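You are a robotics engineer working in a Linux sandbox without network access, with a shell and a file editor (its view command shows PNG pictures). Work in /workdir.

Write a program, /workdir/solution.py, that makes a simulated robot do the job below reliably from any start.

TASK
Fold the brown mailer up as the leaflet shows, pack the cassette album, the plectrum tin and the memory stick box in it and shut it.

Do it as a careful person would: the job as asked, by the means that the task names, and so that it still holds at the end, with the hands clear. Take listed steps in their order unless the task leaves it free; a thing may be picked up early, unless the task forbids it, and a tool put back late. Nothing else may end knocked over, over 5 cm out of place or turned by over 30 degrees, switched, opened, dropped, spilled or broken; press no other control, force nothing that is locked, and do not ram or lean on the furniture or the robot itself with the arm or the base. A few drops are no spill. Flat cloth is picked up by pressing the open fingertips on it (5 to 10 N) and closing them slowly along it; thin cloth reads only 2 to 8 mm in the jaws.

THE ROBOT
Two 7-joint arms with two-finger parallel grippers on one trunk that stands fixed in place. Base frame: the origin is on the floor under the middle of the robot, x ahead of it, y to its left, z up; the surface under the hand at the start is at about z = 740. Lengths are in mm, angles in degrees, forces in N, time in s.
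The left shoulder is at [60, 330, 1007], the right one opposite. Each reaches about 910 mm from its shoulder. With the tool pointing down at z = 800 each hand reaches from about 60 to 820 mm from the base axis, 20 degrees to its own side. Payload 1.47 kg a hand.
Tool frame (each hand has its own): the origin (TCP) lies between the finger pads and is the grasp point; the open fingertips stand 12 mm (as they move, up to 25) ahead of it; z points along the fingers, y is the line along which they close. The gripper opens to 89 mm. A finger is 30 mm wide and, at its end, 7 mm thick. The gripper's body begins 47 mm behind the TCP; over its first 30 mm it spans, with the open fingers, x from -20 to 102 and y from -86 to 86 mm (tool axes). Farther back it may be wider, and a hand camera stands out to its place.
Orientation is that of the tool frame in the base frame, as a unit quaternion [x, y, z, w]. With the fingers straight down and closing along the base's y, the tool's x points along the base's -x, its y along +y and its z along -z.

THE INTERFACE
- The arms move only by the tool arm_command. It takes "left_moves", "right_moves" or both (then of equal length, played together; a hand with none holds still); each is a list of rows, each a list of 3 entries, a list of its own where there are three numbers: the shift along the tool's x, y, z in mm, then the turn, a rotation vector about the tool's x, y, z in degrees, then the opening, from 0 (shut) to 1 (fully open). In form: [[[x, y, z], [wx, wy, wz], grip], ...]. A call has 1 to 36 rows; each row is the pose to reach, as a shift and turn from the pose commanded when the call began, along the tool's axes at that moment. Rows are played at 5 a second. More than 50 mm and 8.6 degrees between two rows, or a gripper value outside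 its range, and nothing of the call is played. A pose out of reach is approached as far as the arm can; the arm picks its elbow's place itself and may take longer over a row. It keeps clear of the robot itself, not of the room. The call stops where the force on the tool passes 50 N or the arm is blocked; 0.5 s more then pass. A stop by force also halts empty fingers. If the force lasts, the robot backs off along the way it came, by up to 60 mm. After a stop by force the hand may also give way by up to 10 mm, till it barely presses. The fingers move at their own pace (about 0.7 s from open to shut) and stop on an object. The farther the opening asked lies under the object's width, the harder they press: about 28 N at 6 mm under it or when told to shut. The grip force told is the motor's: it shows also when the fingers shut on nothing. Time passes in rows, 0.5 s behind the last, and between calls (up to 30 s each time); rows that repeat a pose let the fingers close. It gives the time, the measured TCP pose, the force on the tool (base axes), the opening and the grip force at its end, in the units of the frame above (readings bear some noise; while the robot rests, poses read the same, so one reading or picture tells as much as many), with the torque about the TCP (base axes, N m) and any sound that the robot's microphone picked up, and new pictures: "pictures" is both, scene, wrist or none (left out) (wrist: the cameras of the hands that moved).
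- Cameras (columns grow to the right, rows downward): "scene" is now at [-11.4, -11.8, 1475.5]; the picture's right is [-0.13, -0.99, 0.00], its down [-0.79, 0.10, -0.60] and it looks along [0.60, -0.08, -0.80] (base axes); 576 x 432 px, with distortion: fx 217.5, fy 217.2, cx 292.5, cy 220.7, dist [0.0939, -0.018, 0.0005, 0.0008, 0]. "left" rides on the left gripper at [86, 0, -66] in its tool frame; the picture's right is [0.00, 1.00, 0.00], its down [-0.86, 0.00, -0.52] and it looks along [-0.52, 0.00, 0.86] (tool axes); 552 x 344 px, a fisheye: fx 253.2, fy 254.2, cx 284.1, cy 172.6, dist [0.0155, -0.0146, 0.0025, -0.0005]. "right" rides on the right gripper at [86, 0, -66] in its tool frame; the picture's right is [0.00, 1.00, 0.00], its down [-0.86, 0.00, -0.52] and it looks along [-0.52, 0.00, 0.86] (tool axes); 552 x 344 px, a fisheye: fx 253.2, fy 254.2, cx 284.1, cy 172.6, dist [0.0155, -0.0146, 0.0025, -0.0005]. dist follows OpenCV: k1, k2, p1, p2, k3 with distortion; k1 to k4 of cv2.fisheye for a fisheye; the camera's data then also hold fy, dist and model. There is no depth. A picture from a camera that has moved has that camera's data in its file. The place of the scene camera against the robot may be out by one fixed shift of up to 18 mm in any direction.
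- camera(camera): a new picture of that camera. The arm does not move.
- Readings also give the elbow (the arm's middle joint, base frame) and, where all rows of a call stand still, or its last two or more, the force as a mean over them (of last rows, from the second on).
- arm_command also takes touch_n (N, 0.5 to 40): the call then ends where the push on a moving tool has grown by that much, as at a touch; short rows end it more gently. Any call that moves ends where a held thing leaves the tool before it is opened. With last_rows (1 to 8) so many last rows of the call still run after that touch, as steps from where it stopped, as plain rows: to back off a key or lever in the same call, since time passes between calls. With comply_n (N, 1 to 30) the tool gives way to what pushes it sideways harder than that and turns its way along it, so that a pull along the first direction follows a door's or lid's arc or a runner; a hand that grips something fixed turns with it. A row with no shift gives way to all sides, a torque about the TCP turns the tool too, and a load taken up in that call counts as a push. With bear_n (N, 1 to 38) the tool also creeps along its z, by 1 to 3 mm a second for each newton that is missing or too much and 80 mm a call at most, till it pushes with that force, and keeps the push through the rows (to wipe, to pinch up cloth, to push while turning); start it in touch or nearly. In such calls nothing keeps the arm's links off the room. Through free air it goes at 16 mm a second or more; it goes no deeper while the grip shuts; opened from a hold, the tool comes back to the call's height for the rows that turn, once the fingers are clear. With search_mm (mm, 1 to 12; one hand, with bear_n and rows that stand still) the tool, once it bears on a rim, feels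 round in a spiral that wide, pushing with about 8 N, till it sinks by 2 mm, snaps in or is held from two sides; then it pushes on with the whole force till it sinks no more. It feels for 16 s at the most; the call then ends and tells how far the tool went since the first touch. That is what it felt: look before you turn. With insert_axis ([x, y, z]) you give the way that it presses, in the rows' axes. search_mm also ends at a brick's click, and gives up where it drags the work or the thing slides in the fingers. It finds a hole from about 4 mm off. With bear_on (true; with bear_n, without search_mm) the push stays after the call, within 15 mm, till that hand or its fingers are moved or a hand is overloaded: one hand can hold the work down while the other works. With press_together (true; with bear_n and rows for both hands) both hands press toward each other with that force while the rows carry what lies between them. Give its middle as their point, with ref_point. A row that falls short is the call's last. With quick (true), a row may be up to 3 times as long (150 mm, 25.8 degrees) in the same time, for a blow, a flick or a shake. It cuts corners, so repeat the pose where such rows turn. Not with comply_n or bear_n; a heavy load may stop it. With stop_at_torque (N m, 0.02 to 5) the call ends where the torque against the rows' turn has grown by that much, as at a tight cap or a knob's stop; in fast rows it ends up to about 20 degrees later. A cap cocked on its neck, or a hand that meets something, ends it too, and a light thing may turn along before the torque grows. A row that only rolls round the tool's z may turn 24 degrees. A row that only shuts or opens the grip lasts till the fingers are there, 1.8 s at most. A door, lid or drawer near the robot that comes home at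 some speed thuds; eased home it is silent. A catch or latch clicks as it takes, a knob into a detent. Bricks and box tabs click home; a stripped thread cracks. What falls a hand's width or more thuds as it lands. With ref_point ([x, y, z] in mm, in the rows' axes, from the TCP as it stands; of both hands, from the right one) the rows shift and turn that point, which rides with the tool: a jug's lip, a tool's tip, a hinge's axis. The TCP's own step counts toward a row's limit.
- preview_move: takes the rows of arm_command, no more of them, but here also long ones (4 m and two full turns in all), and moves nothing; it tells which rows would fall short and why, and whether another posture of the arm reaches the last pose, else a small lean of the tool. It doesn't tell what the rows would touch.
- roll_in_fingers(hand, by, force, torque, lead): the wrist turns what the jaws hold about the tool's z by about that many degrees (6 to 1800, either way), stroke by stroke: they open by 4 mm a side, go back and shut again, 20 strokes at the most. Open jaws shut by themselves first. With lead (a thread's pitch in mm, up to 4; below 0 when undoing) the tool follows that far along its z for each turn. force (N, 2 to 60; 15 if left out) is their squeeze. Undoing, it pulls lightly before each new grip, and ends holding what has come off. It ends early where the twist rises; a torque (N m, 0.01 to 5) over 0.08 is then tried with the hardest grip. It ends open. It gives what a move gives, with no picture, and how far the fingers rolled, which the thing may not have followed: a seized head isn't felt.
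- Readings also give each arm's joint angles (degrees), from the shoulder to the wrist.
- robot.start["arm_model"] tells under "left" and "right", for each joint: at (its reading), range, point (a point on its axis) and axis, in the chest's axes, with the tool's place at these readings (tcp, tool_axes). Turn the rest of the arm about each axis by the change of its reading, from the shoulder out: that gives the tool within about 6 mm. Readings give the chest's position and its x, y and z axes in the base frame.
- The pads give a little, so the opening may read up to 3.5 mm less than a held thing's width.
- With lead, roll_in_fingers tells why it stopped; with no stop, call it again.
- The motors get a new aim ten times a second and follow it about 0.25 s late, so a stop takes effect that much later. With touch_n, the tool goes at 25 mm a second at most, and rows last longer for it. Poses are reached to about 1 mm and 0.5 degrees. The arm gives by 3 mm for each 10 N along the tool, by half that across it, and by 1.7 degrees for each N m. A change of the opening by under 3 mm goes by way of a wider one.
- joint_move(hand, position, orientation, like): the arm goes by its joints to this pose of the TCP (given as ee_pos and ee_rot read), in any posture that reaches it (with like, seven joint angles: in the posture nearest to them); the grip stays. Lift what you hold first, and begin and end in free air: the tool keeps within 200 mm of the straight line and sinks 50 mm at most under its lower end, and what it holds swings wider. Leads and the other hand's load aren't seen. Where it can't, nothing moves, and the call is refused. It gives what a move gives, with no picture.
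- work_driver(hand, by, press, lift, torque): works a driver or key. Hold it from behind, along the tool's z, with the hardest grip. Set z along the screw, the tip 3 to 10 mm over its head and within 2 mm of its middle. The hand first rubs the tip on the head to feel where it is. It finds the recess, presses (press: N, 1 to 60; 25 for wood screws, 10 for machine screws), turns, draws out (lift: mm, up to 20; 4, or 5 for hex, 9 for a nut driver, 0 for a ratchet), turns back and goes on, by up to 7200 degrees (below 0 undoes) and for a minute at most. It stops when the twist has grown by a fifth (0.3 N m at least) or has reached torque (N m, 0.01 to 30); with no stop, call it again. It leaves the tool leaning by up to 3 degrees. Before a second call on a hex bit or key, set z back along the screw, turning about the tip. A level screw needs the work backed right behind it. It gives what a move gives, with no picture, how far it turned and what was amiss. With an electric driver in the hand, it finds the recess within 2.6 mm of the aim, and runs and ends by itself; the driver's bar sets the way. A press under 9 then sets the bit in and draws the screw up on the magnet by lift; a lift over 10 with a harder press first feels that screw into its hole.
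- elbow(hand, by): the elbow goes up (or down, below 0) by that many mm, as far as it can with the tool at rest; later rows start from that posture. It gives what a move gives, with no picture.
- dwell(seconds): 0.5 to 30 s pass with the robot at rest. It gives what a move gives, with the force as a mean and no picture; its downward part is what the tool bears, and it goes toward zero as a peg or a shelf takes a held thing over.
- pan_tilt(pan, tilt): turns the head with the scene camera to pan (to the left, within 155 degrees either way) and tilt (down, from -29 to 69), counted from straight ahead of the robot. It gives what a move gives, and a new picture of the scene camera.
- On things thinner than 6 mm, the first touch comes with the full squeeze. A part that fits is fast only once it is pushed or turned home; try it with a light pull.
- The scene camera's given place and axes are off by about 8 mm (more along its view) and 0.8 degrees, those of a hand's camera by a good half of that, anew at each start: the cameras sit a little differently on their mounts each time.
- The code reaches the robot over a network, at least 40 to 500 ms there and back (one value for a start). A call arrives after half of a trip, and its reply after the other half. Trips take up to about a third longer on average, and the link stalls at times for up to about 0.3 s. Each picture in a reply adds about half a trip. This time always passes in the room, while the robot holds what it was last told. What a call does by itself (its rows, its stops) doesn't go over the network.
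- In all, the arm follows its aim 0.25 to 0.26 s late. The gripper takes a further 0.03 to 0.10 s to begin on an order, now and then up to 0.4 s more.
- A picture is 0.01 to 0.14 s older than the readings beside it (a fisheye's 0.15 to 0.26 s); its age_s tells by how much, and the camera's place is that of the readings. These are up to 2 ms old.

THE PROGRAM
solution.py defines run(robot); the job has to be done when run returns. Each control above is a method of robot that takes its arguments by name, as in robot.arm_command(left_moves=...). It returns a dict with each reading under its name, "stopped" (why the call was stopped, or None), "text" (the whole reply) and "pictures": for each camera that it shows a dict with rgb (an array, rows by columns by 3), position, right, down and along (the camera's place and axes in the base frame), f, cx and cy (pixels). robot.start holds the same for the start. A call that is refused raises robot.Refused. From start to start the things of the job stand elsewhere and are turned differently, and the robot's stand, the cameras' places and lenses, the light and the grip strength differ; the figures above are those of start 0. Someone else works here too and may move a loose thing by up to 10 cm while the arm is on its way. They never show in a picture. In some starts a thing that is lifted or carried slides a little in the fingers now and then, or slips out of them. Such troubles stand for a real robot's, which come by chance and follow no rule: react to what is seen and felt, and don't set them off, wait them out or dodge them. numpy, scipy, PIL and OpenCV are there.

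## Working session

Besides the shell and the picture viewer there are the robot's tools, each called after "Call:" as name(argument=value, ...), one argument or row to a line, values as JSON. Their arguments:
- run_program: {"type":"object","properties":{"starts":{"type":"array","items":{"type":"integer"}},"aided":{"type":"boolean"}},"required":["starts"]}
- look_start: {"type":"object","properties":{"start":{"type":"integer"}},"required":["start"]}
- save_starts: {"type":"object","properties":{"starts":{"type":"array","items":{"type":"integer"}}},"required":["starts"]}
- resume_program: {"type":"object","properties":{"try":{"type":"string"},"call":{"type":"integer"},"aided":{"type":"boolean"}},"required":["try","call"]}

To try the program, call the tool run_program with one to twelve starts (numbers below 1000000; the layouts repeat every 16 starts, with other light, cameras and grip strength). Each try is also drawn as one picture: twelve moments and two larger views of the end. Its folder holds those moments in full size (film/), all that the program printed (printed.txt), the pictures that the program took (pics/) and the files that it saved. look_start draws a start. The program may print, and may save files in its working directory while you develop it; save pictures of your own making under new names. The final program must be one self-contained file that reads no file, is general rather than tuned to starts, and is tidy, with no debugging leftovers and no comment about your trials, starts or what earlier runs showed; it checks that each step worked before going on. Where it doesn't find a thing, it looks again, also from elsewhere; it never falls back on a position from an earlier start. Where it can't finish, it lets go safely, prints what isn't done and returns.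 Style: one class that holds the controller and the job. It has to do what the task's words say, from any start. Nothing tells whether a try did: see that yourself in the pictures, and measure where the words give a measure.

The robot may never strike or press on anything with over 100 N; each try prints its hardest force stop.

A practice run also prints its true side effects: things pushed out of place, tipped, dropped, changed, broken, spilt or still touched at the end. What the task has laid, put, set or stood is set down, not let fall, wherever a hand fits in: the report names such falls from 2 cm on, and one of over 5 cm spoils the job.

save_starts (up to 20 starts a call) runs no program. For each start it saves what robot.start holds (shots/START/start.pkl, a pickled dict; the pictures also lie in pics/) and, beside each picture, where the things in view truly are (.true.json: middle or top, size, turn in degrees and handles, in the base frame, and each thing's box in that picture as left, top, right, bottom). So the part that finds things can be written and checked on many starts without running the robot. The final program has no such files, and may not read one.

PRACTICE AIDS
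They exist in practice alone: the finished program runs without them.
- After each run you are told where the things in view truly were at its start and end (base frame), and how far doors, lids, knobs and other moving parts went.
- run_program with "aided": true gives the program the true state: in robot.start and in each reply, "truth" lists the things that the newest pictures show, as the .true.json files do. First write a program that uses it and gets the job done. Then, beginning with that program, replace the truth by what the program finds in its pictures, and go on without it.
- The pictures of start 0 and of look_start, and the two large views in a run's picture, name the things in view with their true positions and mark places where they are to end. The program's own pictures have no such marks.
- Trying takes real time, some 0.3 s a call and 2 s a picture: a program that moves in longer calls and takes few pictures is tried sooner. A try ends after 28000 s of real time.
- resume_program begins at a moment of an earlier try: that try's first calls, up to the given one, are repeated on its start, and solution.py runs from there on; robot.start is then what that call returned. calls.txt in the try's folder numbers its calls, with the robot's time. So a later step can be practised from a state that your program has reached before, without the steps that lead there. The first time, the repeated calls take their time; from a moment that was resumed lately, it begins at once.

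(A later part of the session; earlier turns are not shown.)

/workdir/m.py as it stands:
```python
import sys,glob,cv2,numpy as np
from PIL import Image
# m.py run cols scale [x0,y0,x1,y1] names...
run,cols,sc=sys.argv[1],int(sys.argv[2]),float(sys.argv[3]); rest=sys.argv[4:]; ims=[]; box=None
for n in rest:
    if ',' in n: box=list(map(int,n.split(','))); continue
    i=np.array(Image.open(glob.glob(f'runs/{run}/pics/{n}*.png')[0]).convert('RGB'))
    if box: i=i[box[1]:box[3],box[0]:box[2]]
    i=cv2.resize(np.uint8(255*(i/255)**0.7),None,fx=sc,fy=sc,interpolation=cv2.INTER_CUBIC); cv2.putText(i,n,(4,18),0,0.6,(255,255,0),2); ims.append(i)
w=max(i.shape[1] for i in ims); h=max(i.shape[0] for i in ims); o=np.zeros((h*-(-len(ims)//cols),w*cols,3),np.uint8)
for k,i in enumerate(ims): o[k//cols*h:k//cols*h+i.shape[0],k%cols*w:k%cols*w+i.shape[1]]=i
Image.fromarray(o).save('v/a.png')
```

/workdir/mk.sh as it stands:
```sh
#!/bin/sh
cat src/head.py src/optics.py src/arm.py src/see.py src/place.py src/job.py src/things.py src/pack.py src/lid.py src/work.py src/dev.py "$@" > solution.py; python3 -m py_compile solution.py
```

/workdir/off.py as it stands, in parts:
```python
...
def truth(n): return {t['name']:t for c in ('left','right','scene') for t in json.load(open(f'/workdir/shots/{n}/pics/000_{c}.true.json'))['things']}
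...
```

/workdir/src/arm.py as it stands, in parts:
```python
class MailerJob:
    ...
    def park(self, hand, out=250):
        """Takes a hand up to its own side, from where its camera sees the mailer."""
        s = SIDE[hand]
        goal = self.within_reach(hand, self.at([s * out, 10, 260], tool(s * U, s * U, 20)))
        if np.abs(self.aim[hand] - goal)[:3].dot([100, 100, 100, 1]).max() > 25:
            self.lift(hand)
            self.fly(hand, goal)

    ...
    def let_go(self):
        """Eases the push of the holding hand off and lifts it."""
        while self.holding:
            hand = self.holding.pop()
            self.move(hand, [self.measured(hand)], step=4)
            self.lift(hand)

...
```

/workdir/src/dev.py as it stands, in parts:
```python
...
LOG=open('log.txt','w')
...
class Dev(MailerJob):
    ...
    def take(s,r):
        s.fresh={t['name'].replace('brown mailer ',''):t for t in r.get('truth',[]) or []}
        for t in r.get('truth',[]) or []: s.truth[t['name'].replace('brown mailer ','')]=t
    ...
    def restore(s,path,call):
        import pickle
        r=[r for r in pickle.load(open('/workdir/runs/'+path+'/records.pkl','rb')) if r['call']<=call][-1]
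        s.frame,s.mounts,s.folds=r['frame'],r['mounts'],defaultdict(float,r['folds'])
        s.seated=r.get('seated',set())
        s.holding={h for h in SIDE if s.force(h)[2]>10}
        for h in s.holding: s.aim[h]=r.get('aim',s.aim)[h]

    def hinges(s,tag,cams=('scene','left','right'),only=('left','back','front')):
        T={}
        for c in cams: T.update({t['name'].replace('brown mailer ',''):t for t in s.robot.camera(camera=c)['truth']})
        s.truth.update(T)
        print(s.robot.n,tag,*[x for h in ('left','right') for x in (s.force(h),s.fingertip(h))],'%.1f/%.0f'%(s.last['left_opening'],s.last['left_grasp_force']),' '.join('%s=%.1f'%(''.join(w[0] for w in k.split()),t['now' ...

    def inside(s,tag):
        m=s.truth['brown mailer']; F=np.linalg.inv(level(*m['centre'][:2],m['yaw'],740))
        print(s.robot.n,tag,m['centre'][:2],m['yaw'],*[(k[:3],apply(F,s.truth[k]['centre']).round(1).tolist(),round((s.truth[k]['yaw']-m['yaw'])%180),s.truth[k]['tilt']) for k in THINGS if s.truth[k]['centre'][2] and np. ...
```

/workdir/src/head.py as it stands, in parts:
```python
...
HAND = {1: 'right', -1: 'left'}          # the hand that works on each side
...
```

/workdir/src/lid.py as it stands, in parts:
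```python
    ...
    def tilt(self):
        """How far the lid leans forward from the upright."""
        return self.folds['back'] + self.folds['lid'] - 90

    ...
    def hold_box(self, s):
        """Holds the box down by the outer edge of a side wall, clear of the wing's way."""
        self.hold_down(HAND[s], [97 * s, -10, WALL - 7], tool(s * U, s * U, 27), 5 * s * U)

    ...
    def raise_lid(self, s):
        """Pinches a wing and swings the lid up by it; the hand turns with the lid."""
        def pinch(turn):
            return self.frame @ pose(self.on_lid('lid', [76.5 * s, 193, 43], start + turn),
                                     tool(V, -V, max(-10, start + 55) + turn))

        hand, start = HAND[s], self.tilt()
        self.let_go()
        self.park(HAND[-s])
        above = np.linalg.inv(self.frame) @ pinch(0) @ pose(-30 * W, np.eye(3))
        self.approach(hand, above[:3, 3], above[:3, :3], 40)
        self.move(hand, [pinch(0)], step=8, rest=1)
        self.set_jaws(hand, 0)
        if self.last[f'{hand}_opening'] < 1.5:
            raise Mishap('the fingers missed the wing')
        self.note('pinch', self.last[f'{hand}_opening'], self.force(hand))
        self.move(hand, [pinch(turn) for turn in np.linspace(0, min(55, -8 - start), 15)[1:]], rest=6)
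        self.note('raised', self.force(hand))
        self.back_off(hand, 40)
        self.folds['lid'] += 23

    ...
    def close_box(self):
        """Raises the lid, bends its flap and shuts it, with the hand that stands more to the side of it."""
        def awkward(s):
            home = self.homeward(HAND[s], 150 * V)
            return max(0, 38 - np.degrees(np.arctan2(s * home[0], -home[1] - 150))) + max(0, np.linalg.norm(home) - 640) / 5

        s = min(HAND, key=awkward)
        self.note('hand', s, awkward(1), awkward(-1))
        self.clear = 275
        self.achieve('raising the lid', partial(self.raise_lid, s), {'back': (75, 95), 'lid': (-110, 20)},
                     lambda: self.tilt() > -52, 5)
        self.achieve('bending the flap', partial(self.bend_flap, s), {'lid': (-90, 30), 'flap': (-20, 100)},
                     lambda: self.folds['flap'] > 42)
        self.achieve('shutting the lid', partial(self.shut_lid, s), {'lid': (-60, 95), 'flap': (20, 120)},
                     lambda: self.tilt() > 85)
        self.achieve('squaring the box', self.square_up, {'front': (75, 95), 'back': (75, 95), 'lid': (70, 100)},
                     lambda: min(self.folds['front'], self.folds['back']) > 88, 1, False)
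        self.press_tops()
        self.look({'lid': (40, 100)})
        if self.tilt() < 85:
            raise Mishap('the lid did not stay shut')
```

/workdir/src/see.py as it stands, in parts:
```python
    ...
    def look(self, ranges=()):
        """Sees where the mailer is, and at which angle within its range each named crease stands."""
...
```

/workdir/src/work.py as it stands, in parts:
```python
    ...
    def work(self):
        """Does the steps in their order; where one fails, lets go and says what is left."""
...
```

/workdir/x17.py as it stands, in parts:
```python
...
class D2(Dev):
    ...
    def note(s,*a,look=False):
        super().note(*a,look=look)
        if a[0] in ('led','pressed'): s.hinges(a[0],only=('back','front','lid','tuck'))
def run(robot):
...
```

Call:
resume_program(
  try="089_start24",
  call=473,
  aided=true,
)

```text
start 24: the program ran to its end; ended at 1328 s after 159 calls; force stops 0; side effects: none; picture: runs/090_start24/film.png
truly, at the start (base frame, mm): brown mailer middle [560.0, 9.0, 741.0], turned -110.0 degrees; cassette album middle [771.0, 167.0, 774.0], turned -42.0 degrees; brown mailer inside top [564.0, 7.0, 743.0], turned -110.0 degrees; plectrum tin middle [746.0, -285.0, 748.0], turned 20.0 degrees; memory stick box middle [620.0, -357.0, 748.0], turned -141.0 degrees; brown mailer left front ear middle [511.0, 144.0, 741.0], turned to -0.0 degrees (shut 90.0, open 0.0); brown mailer front wall middle [472.0, 40.0, 741.0], turned to -0.0 degrees (shut 90.0, open 0.0); brown mailer left outer wall middle [603.0, 127.0, 741.0], turned to -0.0 degrees (shut 90.0, open 0.0); brown mailer left wall top middle [617.0, 166.0, 741.0], turned to 0.0 degrees (shut 90.0, open 0.0);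 brown mailer right front ear middle [436.0, -64.0, 741.0], turned to -0.0 degrees (shut 90.0, open 0.0); brown mailer left inner wall middle [631.0, 203.0, 741.0], turned to 0.0 degrees (shut 90.0, open 0.0); brown mailer right inner wall middle [490.0, -186.0, 741.0], turned to 0.0 degrees (shut 90.0, open 0.0); brown mailer right wall top middle [504.0, -148.0, 741.0], turned to 0.0 degrees (shut 90.0, open 0.0); brown mailer left back ear middle [685.0, 81.0, 741.0], turned to 0.0 degrees (shut 90.0, open 0.0); brown mailer right outer wall middle [517.0, -110.0, 741.0], turned to -0.0 degrees (shut 90.0, open 0.0); brown mailer back wall middle [649.0, -23.0, 741.0], turned to -0.0 degrees (shut 90.0, open 0.0)
truly, at the end (base frame, mm): brown mailer right wall top middle [492.0, -123.0, 817.0], turned to 84.7 degrees (shut 90.0, open 0.0); brown mailer left wall top middle [514.0, 46.0, 817.0], turned to 79.2 degrees (shut 90.0, open 0.0); brown mailer right lid wing middle [492.0, -115.0, 794.0], turned to 89.1 degrees (shut 90.0, open 0.0); brown mailer right outer wall middle [492.0, -127.0, 779.0], turned to 89.7 degrees (shut 90.0, open 0.0); brown mailer left lid wing middle [511.0, 35.0, 795.0], turned to 95.7 degrees (shut 90.0, open 0.0); brown mailer right inner wall middle [492.0, -120.0, 780.0], turned to 94.7 degrees (shut 90.0, open 0.0); brown mailer left outer wall middle [514.0, 49.0, 779.0], turned to 89.7 degrees (shut 90.0, open 0.0); brown mailer left inner wall middle [513.0, 42.0, 781.0], turned to 100.1 degrees (shut 90.0, open 0.0); green-dot piano key middle [520.0, -440.0, 748.0], turned -88.0 degrees; brown mailer lid middle [504.0, -39.0, 822.0], turned to 83.4 degrees (shut 90.0, open 0.0); black piano key middle [540.0, -492.0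, 753.0], turned -89.0 degrees; brown mailer tuck flap middle [449.0, -32.0, 794.0], turned to 94.3 degrees (shut 90.0, open 0.0); brown mailer front wall middle [443.0, -31.0, 778.0], turned to 84.1 degrees (shut 90.0, open 0.0); microphone body middle [770.0, 390.0, 799.0], turned -90.0 degrees; red-dot piano key middle [520.0, -547.0, 748.0], turned -92.0 degrees; yellow-dot piano key middle [690.0, -448.0, 748.0], turned -90.0 degrees
truly, parts that move: brown mailer left front ear turns from 90 (shut) to 0 (open) degrees: -0 at the start, -0 to 90.1 on the way, 89.5 at the end; brown mailer front wall turns from 90 (shut) to 0 (open) degrees: -0 at the start, -0 to 89 on the way, 84.1 at the end; brown mailer left outer wall turns from 90 (shut) to 0 (open) degrees: -0 at the start, -0.1 to 90.4 on the way, 89.7 at the end; brown mailer left wall top turns from 90 (shut) to 0 (open) degrees: 0 at the start, 0 to 80.3 on the way, 79.2 at the end; brown mailer right front ear turns from 90 (shut) to 0 (open) degrees: -0 at the start, -0 to 89.8 on the way, 89.5 at the end; brown mailer left inner wall turns from 90 (shut) to 0 (open) degrees: 0 at the start, -0.1 to 123.2 on the way, 100.1 at the end; brown mailer right inner wall turns from 90 (shut) to 0 (open) degrees: 0 at the start, -0.1 to 109.7 on the way, 94.7 at the end; brown mailer right wall top turns from 90 (shut) to 0 (open) degrees: 0 at the start, 0 to 84.8 on the way, 84.7 at the end
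24 packed [501.0, -40.0] -94.0 ('ple', [-1.0, -14.1, 11.0], 88, 0)
49 packed [501.0, -40.0] -94.0 ('ple', [-1.0, -14.1, 11.0], 88, 0) ('mem', [0.5, -7.0, 27.0], 179, 0)
76 packed [507.0, -40.0] -95.0 ('ple', [-1.8, -14.2, 11.0], 88, 0) ('mem', [-0.4, -7.1, 27.0], 178, 0) ('cas', [-1.8, 32.0, 37.0], 1, 0)
107 raised [-0.2 -0.   0.2] [-244.5   -6.8  259.5] [ 0.3 -0.2 -0.5] [252.4  17.5 260.4] 25.3/0 tf=-0.0
107 raised [505.0, -36.0] -96.0 ('ple', [-4.5, -24.6, 11.0], 89, 0) ('mem', [-3.0, -19.4, 27.0], 179, 0) ('cas', [-3.1, 29.8, 37.0], 2, 0)
135 bent [-3.5 -0.2 26.5] [-96.8 -10.6  71.7] [-0.4  0.3 -0.3] [248.9  11.4 260.7] 0.0/22 bw=90.4 fw=84.2 l=-34.4 tf=60.5
135 bent [505.0, -37.0] -96.0 ('ple', [-4.5, -24.6, 11.0], 89, 0) ('mem', [-3.0, -19.4, 27.0], 179, 0) ('cas', [-2.0, 28.9, 37.0], 2, 0)
144 led [-3.7 -0.2 25.3] [-96.5 -10.6  71.5] [ 0.  -1.9  0.9] [ 24.4 -15.5  96.3] 0.0/22 bw=90.4 fw=84.2 l=57.3 tf=111.2
150 pressed [-3.2  0.5 24.7] [-96.2 -10.6  71.2] [ 0.8 -1.   8.4] [ 25.3 -39.   70.8] 0.0/22 bw=90.6 fw=84.1 l=83.5 tf=94.2
159 shut [-0.2  0.2  0.1] [-248.6   10.1  260.3] [-0.3  0.6  0.1] [251.3  10.2 264.5] 0.0/21 bw=90.6 fw=84.1 l=83.4 tf=94.3
159 shut [503.0, -39.0] -97.0 ('ple', [-5.1, -23.8, 11.0], 89, 0) ('mem', [-4.9, -17.7, 27.0], 0, 0) ('cas', [-4.9, 31.6, 37.0], 3, 0)
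```

```bash
cd /workdir; cut -c1-200 runs/090_start24/log.txt | sed -n '20,45p'; cat > x18.py <<'EOF'

def print(*a,loud=False):
    builtins.print(*a,file=LOG,flush=True)
    if loud or isinstance(a[0],str) and a[0][0].isalpha(): builtins.print(*a)
class D2(Dev):
    watch=False
    def call(s,control,**a):
        r=super().call(control,**a)
        if s.watch:
            s.take(s.robot.camera(camera='scene')); m=s.truth['brown mailer']; f=s.fresh
            s.inside('%s z=%s tilt=%s %s'%(list(a)[0],m['centre'][2],m['tilt'],[(k,f[k]['now']) for k in ('back wall','lid') if k in f]))
        return r
    def set_down(s,goal,leeway):
        s.watch=s.carried[1]<20
        return super().set_down(goal,leeway)
    def bend_flap(s,k):
        raise SystemExit
def run(robot):
    j=D2(robot); j.quiet=j.quiet+('height','slid','grasp','pry','top')
    j.restore('089_start24',473); j.base=473
    j.place_blank=j.fold_box=lambda: None
    try: j.work()
    except SystemExit: pass
EOF
./mk.sh x18.py
```

```text
53   seen scene orange 17 59/62 [-233.4  271.3    0. ] ('err', [20.2, -0.6, -25.8, -20.5], 0)
57   seen left orange 69 79/37 [-232.8  251.7    0. ] ('err', [0.6, 0.7, 0.2, -0.1], 0)
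57   seen left orange 17 18/14 [-215.6  244.5    0. ] ('err', [-8.3, -15.7, -25.8, -0.5], 0)
59   seen left orange 69 72/73 [-232.2  251.8    0. ] ('err', [0.6, 0.1, 0.2, -0.5], 0)
59   seen left orange 17 21/22 [-213.8  238.5    0. ] ('err', [-14.5, -16.9, -25.8, 0.3], 0)
62 picked 17.0 22.0 [0.4 0.1 0.1]
63 carried 17.0 [ 0.5 -0.1 -0.7]
65 LOOK t=1142 q=0.41 [498.5 -38.7 -93.7] err [-2.5  1.3  0.3]  
68 down 13.1 [ 0.1  0.5 -1.4] 16.7
69 firmer -0.6 [1.  1.1 2.7] 16.7
76 packed cassette album 2080
76 packed [507.0, -40.0] -95.0 ('ple', [-1.8, -14.2, 11.0], 88, 0) ('mem', [-0.4, -7.1, 27.0], 178, 0) ('cas', [-1.8, 32.0, 37.0], 1, 0)
76 hand 1 3.1 13.6
82 pinch 3.0 [-0.   0.3  0.1]
83 raised [-0.2  0.2 -0.2]
90 LOOK t=1191 q=0.39 [503.2 -37.  -94.9] err [-0.8  1.  -0.9]  b=91(91) l=-65(-86)
96 pinch 2.9 [0.1 0.1 0. ]
97 raised [ 0.5  0.2 -0.2]
104 LOOK t=1217 q=0.37 [503.6 -34.5 -96.7] err [-1.4  1.5 -0.7]  b=91 l=-41
107 raised [-0.2 -0.   0.2] [-244.5   -6.8  259.5] [ 0.3 -0.2 -0.5] [252.4  17.5 260.4] 25.3/0 tf=-0.0
107 raised [505.0, -36.0] -96.0 ('ple', [-4.5, -24.6, 11.0], 89, 0) ('mem', [-3.0, -19.4, 27.0], 179, 0) ('cas', [-3.1, 29.8, 37.0], 2, 0)
118 LOOK t=1238 q=0.38 [504.9 -34.1 -96.8] err [-0.1  1.9 -0.8]  
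124 pinch 3.3 [0.9 0.4 0. ]
125 peak [-1.9  1.1  1.8] [-4.5 -0.6 26.3]
126 returned [2.7 1.  1.8] [-4.2 -0.6 26.3]
132 LOOK t=1269 q=0.38 [503.9 -35.3 -96.9] err [-1.1  1.7 -0.9]  l=-37(-34) fp=66(60)
```

Call:
resume_program(
  try="089_start24",
  call=473,
  aided=true,
)

```text
start 24: the program ran to its end; ended at 1230 s after 133 calls; force stops 0; side effects: none; picture: runs/091_start24/film.png
truly, at the start (base frame, mm): brown mailer middle [560.0, 9.0, 741.0], turned -110.0 degrees; cassette album middle [771.0, 167.0, 774.0], turned -42.0 degrees; brown mailer inside top [564.0, 7.0, 743.0], turned -110.0 degrees; plectrum tin middle [746.0, -285.0, 748.0], turned 20.0 degrees; memory stick box middle [620.0, -357.0, 748.0], turned -141.0 degrees; brown mailer left front ear middle [511.0, 144.0, 741.0], turned to -0.0 degrees (shut 90.0, open 0.0); brown mailer front wall middle [472.0, 40.0, 741.0], turned to -0.0 degrees (shut 90.0, open 0.0); brown mailer left outer wall middle [603.0, 127.0, 741.0], turned to -0.0 degrees (shut 90.0, open 0.0); brown mailer left wall top middle [617.0, 166.0, 741.0], turned to 0.0 degrees (shut 90.0, open 0.0); brown mailer right front ear middle [436.0, -64.0, 741.0], turned to -0.0 degrees (shut 90.0, open 0.0); brown mailer left inner wall middle [631.0, 203.0, 741.0], turned to 0.0 degrees (shut 90.0, open 0.0); brown mailer right inner wall middle [490.0, -186.0, 741.0], turned to 0.0 degrees (shut 90.0, open 0.0); brown mailer right wall top middle [504.0, -148.0, 741.0], turned to 0.0 degrees (shut 90.0, open 0.0); brown mailer left back ear middle [685.0, 81.0, 741.0], turned to 0.0 degrees (shut 90.0, open 0.0); brown mailer right outer wall middle [517.0, -110.0, 741.0], turned to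 -0.0 degrees (shut 90.0, open 0.0); brown mailer back wall middle [649.0, -23.0, 741.0], turned to -0.0 degrees (shut 90.0, open 0.0)
truly, at the end (base frame, mm): brown mailer middle [504.0, -36.0, 741.0], turned -96.0 degrees; cassette album middle [533.0, -37.0, 777.0], turned -94.0 degrees; brown mailer inside top [508.0, -37.0, 743.0], turned -96.0 degrees; plectrum tin middle [481.0, -30.0, 751.0], turned -8.0 degrees; memory stick box middle [486.0, -33.0, 767.0], turned -97.0 degrees; brown mailer right lid wing middle [560.0, -120.0, 877.0], turned to 89.1 degrees (shut 90.0, open 0.0); brown mailer left lid wing middle [576.0, 30.0, 877.0], turned to 95.7 degrees (shut 90.0, open 0.0); brown mailer left wall top middle [513.0, 48.0, 817.0], turned to 79.4 degrees (shut 90.0, open 0.0); brown mailer right wall top middle [495.0, -121.0, 817.0], turned to 84.7 degrees (shut 90.0, open 0.0); brown mailer left outer wall middle [513.0, 52.0, 779.0], turned to 89.7 degrees (shut 90.0, open 0.0); brown mailer right outer wall middle [494.0, -124.0, 779.0], turned to 89.7 degrees (shut 90.0, open 0.0); brown mailer left front ear middle [478.0, 52.0, 780.0], turned to 89.5 degrees (shut 90.0, open 0.0); brown mailer left inner wall middle [513.0, 45.0, 781.0], turned to 100.0 degrees (shut 90.0, open 0.0); brown mailer tuck flap middle [643.0, -52.0, 933.0], turned to -0.0 degrees (shut 90.0, open 0.0); brown mailer right inner wall middle [495.0, -117.0, 780.0], turned to 94.7 degrees (shut 90.0, open 0.0); brown mailer right front ear middle [460.0, -117.0, 780.0], turned to 89.5 degrees (shut 90.0, open 0.0)
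truly, parts that move: brown mailer left front ear turns from 90 (shut) to 0 (open) degrees: -0 at the start, -0 to 89.5 on the way, 89.5 at the end; brown mailer front wall turns from 90 (shut) to 0 (open) degrees: -0 at the start, -0 to 84.2 on the way, 84.2 at the end; brown mailer left outer wall turns from 90 (shut) to 0 (open) degrees: -0 at the start, -0 to 89.7 on the way, 89.7 at the end; brown mailer left wall top turns from 90 (shut) to 0 (open) degrees: 0 at the start, 0 to 79.4 on the way, 79.4 at the end; brown mailer right front ear turns from 90 (shut) to 0 (open) degrees: -0 at the start, -0 to 89.5 on the way, 89.5 at the end; brown mailer left inner wall turns from 90 (shut) to 0 (open) degrees: 0 at the start, 0 to 100 on the way, 100 at the end; brown mailer right inner wall turns from 90 (shut) to 0 (open) degrees: 0 at the start, 0 to 94.7 on the way, 94.7 at the end; brown mailer right wall top turns from 90 (shut) to 0 (open) degrees: 0 at the start, 0 to 84.7 on the way, 84.7 at the end
em', [-0.2, -11.0, 27.0], 179, 0) ('cas', [-1.2, 31.0, 37.0], 1, 0)
103 right_moves z=741.0 tilt=0 [('back wall', 90.8), ('lid', -62.7)] [504.0, -38.0] -94.0 ('ple', [-2.7, -18.2, 11.0], 88, 0) ('mem', [-0.2, -11.0, 27.0], 179, 0) ('cas', [-1.2, 31.0, 37.0], 1, 0)
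105 hand z=741.0 tilt=0 [] [504.0, -38.0] -94.0 ('ple', [-2.7, -18.2, 11.0], 88, 0) ('mem', [-0.2, -11.0, 27.0], 179, 0) ('cas', [-1.2, 31.0, 37.0], 1, 0)
110 right_moves z=741.0 tilt=0 [] [504.0, -38.0] -94.0 ('ple', [-2.7, -18.2, 11.0], 88, 0) ('mem', [-0.2, -11.0, 27.0], 179, 0) ('cas', [-1.2, 31.0, 37.0], 1, 0)
112 hand z=741.0 tilt=0 [('back wall', 90.8), ('lid', -62.7)] [504.0, -38.0] -94.0 ('ple', [-2.7, -18.2, 11.0], 88, 0) ('mem', [-0.2, -11.0, 27.0], 179, 0) ('cas', [-1.2, 31.0, 37.0], 1, 0)
114 right_moves z=741.0 tilt=0 [('back wall', 90.8), ('lid', -62.7)] [504.0, -38.0] -94.0 ('ple', [-2.7, -18.2, 11.0], 88, 0) ('mem', [-0.2, -11.0, 27.0], 179, 0) ('cas', [-1.2, 31.0, 37.0], 1, 0)
116 right_moves z=741.0 tilt=0 [('back wall', 90.8), ('lid', -62.7)] [504.0, -38.0] -94.0 ('ple', [-2.7, -18.2, 11.0], 88, 0) ('mem', [-0.2, -11.0, 27.0], 179, 0) ('cas', [-1.2, 31.0, 37.0], 1, 0)
118 right_moves z=741.0 tilt=0 [('back wall', 90.8), ('lid', -62.7)] [504.0, -38.0] -94.0 ('ple', [-2.7, -18.2, 11.0], 88, 0) ('mem', [-0.2, -11.0, 27.0], 179, 0) ('cas', [-1.2, 31.0, 37.0], 1, 0)
120 right_moves z=741.0 tilt=0 [('back wall', 90.8), ('lid', -62.7)] [505.0, -39.0] -95.0 ('ple', [-3.3, -19.4, 11.0], 89, 0) ('mem', [-0.9, -12.1, 27.0], 0, 0) ('cas', [-2.6, 29.9, 37.0], 2, 0)
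122 right_moves z=742.0 tilt=0 [('back wall', 90.8), ('lid', -8.2)] [504.0, -37.0] -96.0 ('ple', [-3.6, -23.5, 11.0], 89, 0) ('mem', [-1.2, -17.2, 27.0], 179, 0) ('cas', [-2.1, 29.9, 38.0], 2, 0)
124 right_moves z=741.0 tilt=0 [('back wall', 90.8), ('lid', -36.8)] [504.0, -36.0] -96.0 ('ple', [-3.6, -23.5, 11.0], 88, 0) ('mem', [-1.1, -18.2, 27.0], 179, 0) ('cas', [-2.0, 28.9, 37.0], 2, 0)
126 right_moves z=741.0 tilt=0 [('back wall', 90.8), ('lid', -36.8)] [504.0, -36.0] -96.0 ('ple', [-3.6, -23.5, 11.0], 88, 0) ('mem', [-1.1, -18.2, 27.0], 179, 0) ('cas', [-2.0, 28.9, 37.0], 2, 0)
128 right_moves z=741.0 tilt=0 [('back wall', 90.8), ('lid', -36.8)] [504.0, -36.0] -96.0 ('ple', [-3.6, -23.5, 11.0], 88, 0) ('mem', [-1.1, -18.2, 27.0], 179, 0) ('cas', [-2.0, 28.9, 37.0], 2, 0)
130 hand z=741.0 tilt=0 [] [504.0, -36.0] -96.0 ('ple', [-3.6, -23.5, 11.0], 88, 0) ('mem', [-1.1, -18.2, 27.0], 179, 0) ('cas', [-2.0, 28.9, 37.0], 2, 0)
```

```bash
cd /workdir; cut -c1-220 runs/091_start24/log.txt | sed -n '27,60p' | sed "s/right_moves/R/; s/left_moves/L/; s/back wall/b/; s/[][()',]//g"; python3 m.py 091_start24 4 3 220,110,350,250 $(ls runs/091_start24/pics | grep scene.png | tail -27 | head -16 | sed 's/.png//')
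```

```text
70 L z=741.0 tilt=0 b 90.7 lid -87.2 502.0 -41.0 -94.0 ple -2.1 -13.2 11.0 88 0 mem 0.4 -6.0 27.0 178 0 cas -1.2 32.0 38.0 0 0
70 down -0.7  0.3 -0.6  0.2 16.9
72 L z=741.0 tilt=0 b 90.7 lid -86.3 507.0 -39.0 -96.0 ple -1.5 -14.2 11.0 88 0 mem 1.7 -6.9 27.0 178 0 cas -1.3 31.0 38.0 0 1
74 L z=741.0 tilt=0 b 90.7 lid -86.3 507.0 -39.0 -96.0 ple -1.6 -13.2 11.0 88 0 mem 1.7 -6.9 27.0 178 0 cas -0.4 32.1 37.0 0 0
76 L z=741.0 tilt=0 b 90.7 lid -86.3 507.0 -39.0 -96.0 ple -1.6 -13.2 11.0 88 0 mem 1.7 -6.9 27.0 178 0 cas -0.4 32.1 37.0 0 0
78 hand z=741.0 tilt=0  507.0 -39.0 -96.0 ple -1.6 -13.2 11.0 88 0 mem 1.7 -6.9 27.0 178 0 cas -0.4 32.1 37.0 0 0
80 hand z=741.0 tilt=0 b 90.7 lid -86.3 507.0 -39.0 -96.0 ple -1.6 -13.2 11.0 88 0 mem 1.7 -6.9 27.0 178 0 cas -0.4 32.1 37.0 0 0
82 R z=741.0 tilt=0 b 90.7 lid -86.3 507.0 -39.0 -96.0 ple -1.6 -13.2 11.0 88 0 mem 1.7 -6.9 27.0 178 0 cas -0.4 32.1 37.0 0 0
83 packed cassette album 2124
83 hand 1 3.2 13.6
85 R z=741.0 tilt=0 b 90.7 lid -86.3 507.0 -39.0 -96.0 ple -1.6 -13.2 11.0 88 0 mem 1.7 -6.9 27.0 178 0 cas -0.4 32.1 37.0 0 0
87 hand z=741.0 tilt=0 b 90.7 lid -86.3 507.0 -39.0 -96.0 ple -1.6 -13.2 11.0 88 0 mem 1.7 -6.9 27.0 178 0 cas -0.4 32.1 37.0 0 0
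89 R z=741.0 tilt=0 b 90.7 lid -86.3 507.0 -39.0 -96.0 ple -1.6 -13.2 11.0 88 0 mem 1.7 -6.9 27.0 178 0 cas -0.4 32.1 37.0 0 0
91 R z=741.0 tilt=0 b 90.7 lid -86.3 507.0 -39.0 -96.0 ple -1.6 -13.2 11.0 88 0 mem 1.7 -6.9 27.0 178 0 cas -0.4 32.1 37.0 0 0
93 R z=741.0 tilt=0 b 90.7 lid -86.3 507.0 -39.0 -96.0 ple -1.6 -13.2 11.0 88 0 mem 1.7 -6.9 27.0 178 0 cas -0.4 32.1 37.0 0 0
95 R z=741.0 tilt=0 b 90.7 lid -86.0 505.0 -37.0 -94.0 ple -1.0 -14.1 11.0 88 0 mem 0.5 -7.0 27.0 179 0 cas -1.2 32.0 37.0 1 0
95 pinch 3.2 -0.2  0.3  0.3
97 R z=742.0 tilt=0 b 90.8 lid -31.4 505.0 -39.0 -94.0 ple -3.7 -18.3 11.0 88 0 mem -1.2 -12.1 27.0 179 0 cas -2.1 29.9 38.0 1 0
97 raised -0.1  0.2 -0.3
99 R z=741.0 tilt=0 b 90.8 lid -62.7 504.0 -38.0 -94.0 ple -2.7 -18.2 11.0 88 0 mem -0.2 -11.0 27.0 179 0 cas -1.2 31.0 37.0 1 0
101 R z=741.0 tilt=0 b 90.8 lid -62.7 504.0 -38.0 -94.0 ple -2.7 -18.2 11.0 88 0 mem -0.2 -11.0 27.0 179 0 cas -1.2 31.0 37.0 1 0
103 R z=741.0 tilt=0 b 90.8 lid -62.7 504.0 -38.0 -94.0 ple -2.7 -18.2 11.0 88 0 mem -0.2 -11.0 27.0 179 0 cas -1.2 31.0 37.0 1 0
105 hand z=741.0 tilt=0  504.0 -38.0 -94.0 ple -2.7 -18.2 11.0 88 0 mem -0.2 -11.0 27.0 179 0 cas -1.2 31.0 37.0 1 0
108 LOOK t=1200 q=0.39 503.2 -37.8 -94.9 err -0.8  0.2 -0.9  b=9191 l=-65-86
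110 R z=741.0 tilt=0  504.0 -38.0 -94.0 ple -2.7 -18.2 11.0 88 0 mem -0.2 -11.0 27.0 179 0 cas -1.2 31.0 37.0 1 0
112 hand z=741.0 tilt=0 b 90.8 lid -62.7 504.0 -38.0 -94.0 ple -2.7 -18.2 11.0 88 0 mem -0.2 -11.0 27.0 179 0 cas -1.2 31.0 37.0 1 0
114 R z=741.0 tilt=0 b 90.8 lid -62.7 504.0 -38.0 -94.0 ple -2.7 -18.2 11.0 88 0 mem -0.2 -11.0 27.0 179 0 cas -1.2 31.0 37.0 1 0
116 R z=741.0 tilt=0 b 90.8 lid -62.7 504.0 -38.0 -94.0 ple -2.7 -18.2 11.0 88 0 mem -0.2 -11.0 27.0 179 0 cas -1.2 31.0 37.0 1 0
118 R z=741.0 tilt=0 b 90.8 lid -62.7 504.0 -38.0 -94.0 ple -2.7 -18.2 11.0 88 0 mem -0.2 -11.0 27.0 179 0 cas -1.2 31.0 37.0 1 0
120 R z=741.0 tilt=0 b 90.8 lid -62.7 505.0 -39.0 -95.0 ple -3.3 -19.4 11.0 89 0 mem -0.9 -12.1 27.0 0 0 cas -2.6 29.9 37.0 2 0
120 pinch 2.6  0.  0. -0.
122 R z=742.0 tilt=0 b 90.8 lid -8.2 504.0 -37.0 -96.0 ple -3.6 -23.5 11.0 89 0 mem -1.2 -17.2 27.0 179 0 cas -2.1 29.9 38.0 2 0
122 raised  0.4  0.2 -0.5
124 R z=741.0 tilt=0 b 90.8 lid -36.8 504.0 -36.0 -96.0 ple -3.6 -23.5 11.0 88 0 mem -1.1 -18.2 27.0 179 0 cas -2.0 28.9 37.0 2 0
```

View /workdir/v/a.png

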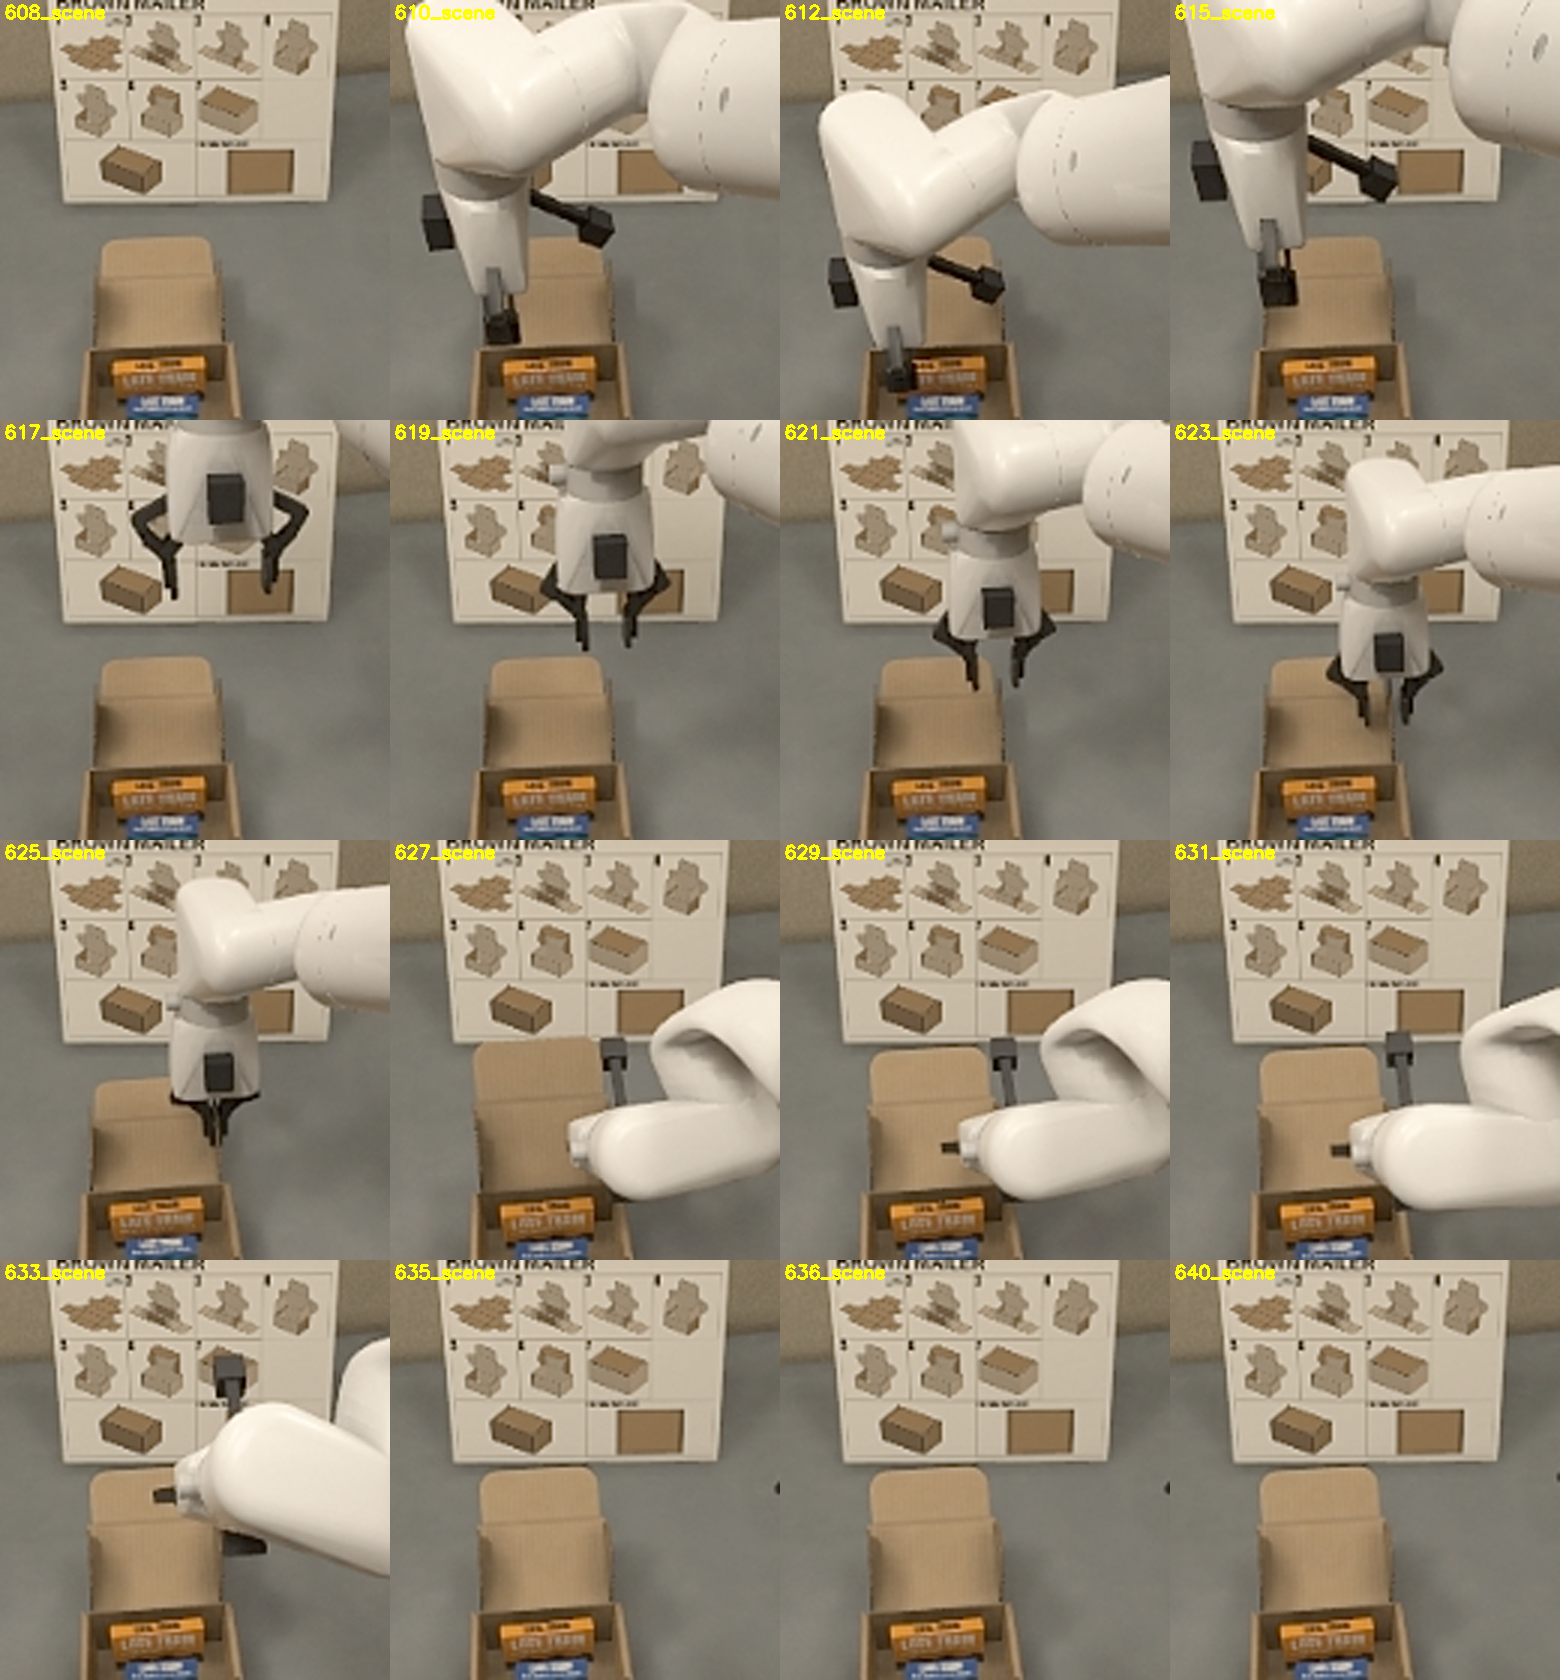

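```bash
cd /workdir; python3 - <<'EOF'
p='src/lid.py'; t=open(p).read()
t=t.replace("""        hand, start = HAND[s], self.tilt()
        self.let_go()
        self.park(HAND[-s])
""","""        hand, start = HAND[s], self.tilt()
        self.hold_box(-s)
""")
t=t.replace("""        self.clear = 275
""","""        self.clear = 275
        self.look({'back': (75, 95), 'front': (75, 95), 'lid': (-120, -40)})
""")
open(p,'w').write(t)
EOF
python3 - <<'EOF'
p='/workdir/x17.py'; t=open(p).read()
t=t.replace("if a[0] in ('led','pressed'): s.hinges(a[0],only=('back','front','lid','tuck'))","if a[0] in ('pinch','raised'): s.hinges(a[0],only=('back','front','lid','tuck')); s.inside('')")
open(p,'w').write(t)
EOF
./mk.sh x17.py
```

```text
(no output)
```

Call:
resume_program(
  try="089_start24",
  call=473,
  aided=true,
)

```text
start 24: the program ran to its end; ended at 1338 s after 173 calls; force stops 0; side effects: none; picture: runs/092_start24/film.png
truly, at the start (base frame, mm): brown mailer middle [560.0, 9.0, 741.0], turned -110.0 degrees; cassette album middle [771.0, 167.0, 774.0], turned -42.0 degrees; brown mailer inside top [564.0, 7.0, 743.0], turned -110.0 degrees; plectrum tin middle [746.0, -285.0, 748.0], turned 20.0 degrees; memory stick box middle [620.0, -357.0, 748.0], turned -141.0 degrees; brown mailer left front ear middle [511.0, 144.0, 741.0], turned to -0.0 degrees (shut 90.0, open 0.0); brown mailer front wall middle [472.0, 40.0, 741.0], turned to -0.0 degrees (shut 90.0, open 0.0); brown mailer left outer wall middle [603.0, 127.0, 741.0], turned to -0.0 degrees (shut 90.0, open 0.0); brown mailer left wall top middle [617.0, 166.0, 741.0], turned to 0.0 degrees (shut 90.0, open 0.0); brown mailer right front ear middle [436.0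, -64.0, 741.0], turned to -0.0 degrees (shut 90.0, open 0.0); brown mailer left inner wall middle [631.0, 203.0, 741.0], turned to 0.0 degrees (shut 90.0, open 0.0); brown mailer right inner wall middle [490.0, -186.0, 741.0], turned to 0.0 degrees (shut 90.0, open 0.0); brown mailer right wall top middle [504.0, -148.0, 741.0], turned to 0.0 degrees (shut 90.0, open 0.0); brown mailer left back ear middle [685.0, 81.0, 741.0], turned to 0.0 degrees (shut 90.0, open 0.0); brown mailer right outer wall middle [517.0, -110.0, 741.0], turned to -0.0 degrees (shut 90.0, open 0.0); brown mailer back wall middle [649.0, -23.0, 741.0], turned to -0.0 degrees (shut 90.0, open 0.0)
truly, at the end (base frame, mm): brown mailer right wall top middle [497.0, -128.0, 817.0], turned to 84.6 degrees (shut 90.0, open 0.0); brown mailer left wall top middle [516.0, 41.0, 817.0], turned to 79.4 degrees (shut 90.0, open 0.0); brown mailer right outer wall middle [496.0, -131.0, 779.0], turned to 89.7 degrees (shut 90.0, open 0.0); brown mailer right inner wall middle [497.0, -124.0, 780.0], turned to 94.8 degrees (shut 90.0, open 0.0); brown mailer left outer wall middle [516.0, 45.0, 779.0], turned to 89.7 degrees (shut 90.0, open 0.0); brown mailer left inner wall middle [515.0, 38.0, 781.0], turned to 100.0 degrees (shut 90.0, open 0.0); brown mailer left front ear middle [481.0, 45.0, 780.0], turned to 89.5 degrees (shut 90.0, open 0.0); green-dot piano key middle [520.0, -440.0, 748.0], turned -88.0 degrees; brown mailer lid middle [507.0, -43.0, 814.0], turned to 91.6 degrees (shut 90.0, open 0.0); black piano key middle [540.0, -492.0, 753.0], turned -89.0 degrees; brown mailer tuck flap middle [453.0, -37.0, 778.0], turned to 87.9 degrees (shut 90.0, open 0.0); brown mailer front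 wall middle [446.0, -37.0, 778.0], turned to 84.0 degrees (shut 90.0, open 0.0); yellow-dot piano key middle [690.0, -448.0, 748.0], turned -90.0 degrees; microphone body middle [770.0, 390.0, 799.0], turned -90.0 degrees; red-dot piano key middle [520.0, -547.0, 748.0], turned -92.0 degrees; microphone cradle middle [700.0, 440.0, 763.0], turned -90.0 degrees
truly, parts that move: brown mailer left front ear turns from 90 (shut) to 0 (open) degrees: -0 at the start, -0 to 90.1 on the way, 89.5 at the end; brown mailer front wall turns from 90 (shut) to 0 (open) degrees: -0 at the start, -0 to 84.2 on the way, 84 at the end; brown mailer left outer wall turns from 90 (shut) to 0 (open) degrees: -0 at the start, -0 to 90.3 on the way, 89.7 at the end; brown mailer left wall top turns from 90 (shut) to 0 (open) degrees: 0 at the start, 0 to 79.4 on the way, 79.4 at the end; brown mailer right front ear turns from 90 (shut) to 0 (open) degrees: -0 at the start, -0 to 89.5 on the way, 89.5 at the end; brown mailer left inner wall turns from 90 (shut) to 0 (open) degrees: 0 at the start, 0 to 100 on the way, 100 at the end; brown mailer right inner wall turns from 90 (shut) to 0 (open) degrees: 0 at the start, 0 to 94.8 on the way, 94.8 at the end; brown mailer right wall top turns from 90 (shut) to 0 (open) degrees: 0 at the start, 0 to 84.7 on the way, 84.6 at the end
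24 packed [501.0, -40.0] -94.0 ('ple', [-1.0, -14.1, 11.0], 88, 0)
49 packed [501.0, -40.0] -94.0 ('ple', [-1.0, -14.1, 11.0], 88, 0) ('mem', [1.4, -5.9, 27.0], 178, 0)
75 packed [507.0, -39.0] -96.0 ('ple', [-2.6, -13.3, 11.0], 87, 0) ('mem', [-0.5, -5.1, 27.0], 177, 0) ('cas', [-1.4, 32.0, 37.0], 0, 0)
99 pinch [-4.9 -2.  28.2] [-94.6  -9.1  72.8] [ 1.5 -0.1  0.3] [ 77.5 107.8  96.7] 0.0/22 bw=90.6 fw=84.2 l=-86.5 tf=-0.0
99  [507.0, -39.0] -96.0 ('ple', [-2.6, -13.3, 11.0], 87, 0) ('mem', [-0.5, -5.1, 27.0], 177, 0) ('cas', [-1.4, 32.0, 37.0], 0, 0)
103 raised [-5.6 -1.8 28.1] [-95.1  -9.   72.6] [ 1.9  1.2 -2.5] [ 77.   71.  132.4] 0.0/22 fw=84.2 l=-30.7 tf=-0.0
103  [507.0, -40.0] -97.0 ('ple', [-3.4, -13.5, 11.0], 88, 0) ('mem', [-0.4, -5.1, 28.0], 178, 1) ('cas', [-1.9, 32.0, 39.0], 1, 1)
118 pinch [-4.  -0.7 26.9] [-94.8  -8.2  72.7] [2.1 0.5 0.1] [ 78.2  90.6 114.9] 0.0/22 bw=89.4 fw=84.2 l=-61.5 tf=-0.0
118  [507.0, -40.0] -96.0 ('ple', [-2.7, -12.4, 11.0], 87, 0) ('mem', [0.5, -5.0, 27.0], 177, 0) ('cas', [-1.4, 32.0, 38.0], 0, 0)
122 raised [-4.   0.6 25.6] [-94.9  -8.2  72.5] [ 2.6  2.2 -1.2] [ 78.   44.4 125.9] 0.0/22 l=-8.0 tf=-0.0
122  [507.0, -41.0] -96.0 ('ple', [-2.7, -12.4, 12.0], 87, 0) ('mem', [-0.5, -5.1, 28.0], 177, 0) ('cas', [-1.4, 32.0, 38.0], 0, 0)
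131 raised [-3.7  1.1 23.5] [-96.   -7.9  72.4] [-0.5 -0.2  0.2] [248.4   8.2 259.9] 0.0/22 bw=90.5 fw=84.2 l=-36.1
131 raised [507.0, -41.0] -96.0 ('ple', [-2.7, -12.4, 11.0], 87, 0) ('mem', [0.5, -5.0, 27.0], 177, 0) ('cas', [-1.4, 32.0, 37.0], 0, 0)
140 pinch [-3.5  0.7 24.9] [-96.3  -7.9  71.9] [-0.1  0.4  0.1] [ 26.5  68.6 224.8] 0.0/22 bw=90.5 fw=84.2 l=-5.4 tf=0.2
140  [507.0, -42.0] -96.0 ('ple', [-3.7, -12.5, 11.0], 87, 0) ('mem', [-0.5, -5.1, 27.0], 177, 0) ('cas', [-2.4, 31.9, 37.0], 0, 0)
151 bent [-2.5  0.8 24.6] [-96.7  -8.   71.7] [0.6 0.7 0.4] [249.8   9.3 260.2] 0.0/22 bw=90.4 fw=84.2 l=-31.4 tf=59.1
151 bent [507.0, -42.0] -96.0 ('ple', [-2.7, -12.4, 11.0], 88, 0) ('mem', [-0.5, -5.1, 27.0], 178, 0) ('cas', [-1.4, 32.0, 37.0], 1, 0)
173 shut [-0.5 -0.5  0.4] [-249.1   10.4  260.6] [0.8 0.1 0.7] [252.3  10.3 264.1] 0.0/21 fw=84.0 l=91.6 tf=87.9
173 shut [506.0, -43.0] -96.0 ('ple', [-2.7, -12.4, 11.0], 87, 0) ('mem', [0.5, -5.0, 27.0], 177, 0) ('cas', [-1.4, 32.0, 37.0], 0, 0)
```

```bash
cd /workdir; cat off.py | head -40; cat runs/089_start24/pics/696_scene.json | cut -c1-600; python3 m.py 089_start24 3 2.5 200,170,400,330 696_scene 180,60,400,260 697_right 698_left
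```

```text
import pickle,json,time,sys
exec(''.join(open(f'/workdir/src/{n}.py').read() for n in ('head','optics','arm','see','place','job','things','pack','lid','work')))
from PIL import Image
np.set_printoptions(precision=1,suppress=True,linewidth=200)
class R0:
    def __init__(s,n): s.start=pickle.load(open(f'/workdir/shots/{n}/start.pkl','rb'))
def truth(n): return {t['name']:t for c in ('left','right','scene') for t in json.load(open(f'/workdir/shots/{n}/pics/000_{c}.true.json'))['things']}
def draw(j,view,s=2,m=None,crop=True):
    view=j.corrected(view,j.mounts[view['camera']])
    im=cv2.resize(np.uint8(255*(view['rgb']/255)**0.7),None,fx=s,fy=s,interpolation=cv2.INTER_CUBIC)
    e=j.edges(view,j.folds); m=j.matches(view,2)
    for p,f,w,ms in zip(e['pixels'],e['free'],m['weight'],m['miss']):
        c=((0,255,0) if f else (0,255,255)) if w>0.2 and abs(ms)<1.2 else (255,0,0) if f else (255,0,255)
        cv2.circle(im,tuple(np.int32(np.round(((p+.5)*s-.5)*4))),4,c,-1,shift=2)
    if crop and len(e['pixels']):
        lo=np.maximum(e['pixels'].min(0)-12,0)*s; hi=(e['pixels'].max(0)+12)*s
        im=im[int(lo[1]):int(hi[1]),int(lo[0]):int(hi[0])]
    return im
def montage(ims,dst,cols=3,size=None):
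    if size: ims=[cv2.resize(i,None,fx=min(size[0]/i.shape[1],size[1]/i.shape[0]),fy=min(size[0]/i.shape[1],size[1]/i.shape[0]),interpolation=cv2.INTER_AREA) for i in ims]
    w=max(i.shape[1] for i in ims); h=max(i.shape[0] for i in ims); rows=-(-len(ims)//cols)
    o=np.zeros((h*rows,w*cols,3),np.uint8)
    for k,i in enumerate(ims): o[k//cols*h:k//cols*h+i.shape[0],k%cols*w:k%cols*w+i.shape[1]]=i
    Image.fromarray(o).save(dst)
MailerJob.note=lambda s,*a,**k: print(*[np.round(x,1) if not isinstance(x,str) else x for x in a])
{"position": [-6.7, -15.7, 1482.0], "right": [-0.1634, -0.9866, 0.0], "down": [-0.7451, 0.1234, -0.6554], "along": [0.6466, -0.1071, -0.7553], "f": 242.2, "cx": 292.5, "cy": 220.7, "fy": 241.8, "dist": [0.0939, -0.018, 0.0005, 0.0008, 0], "model": "radial", "age_s": 0.1}
```

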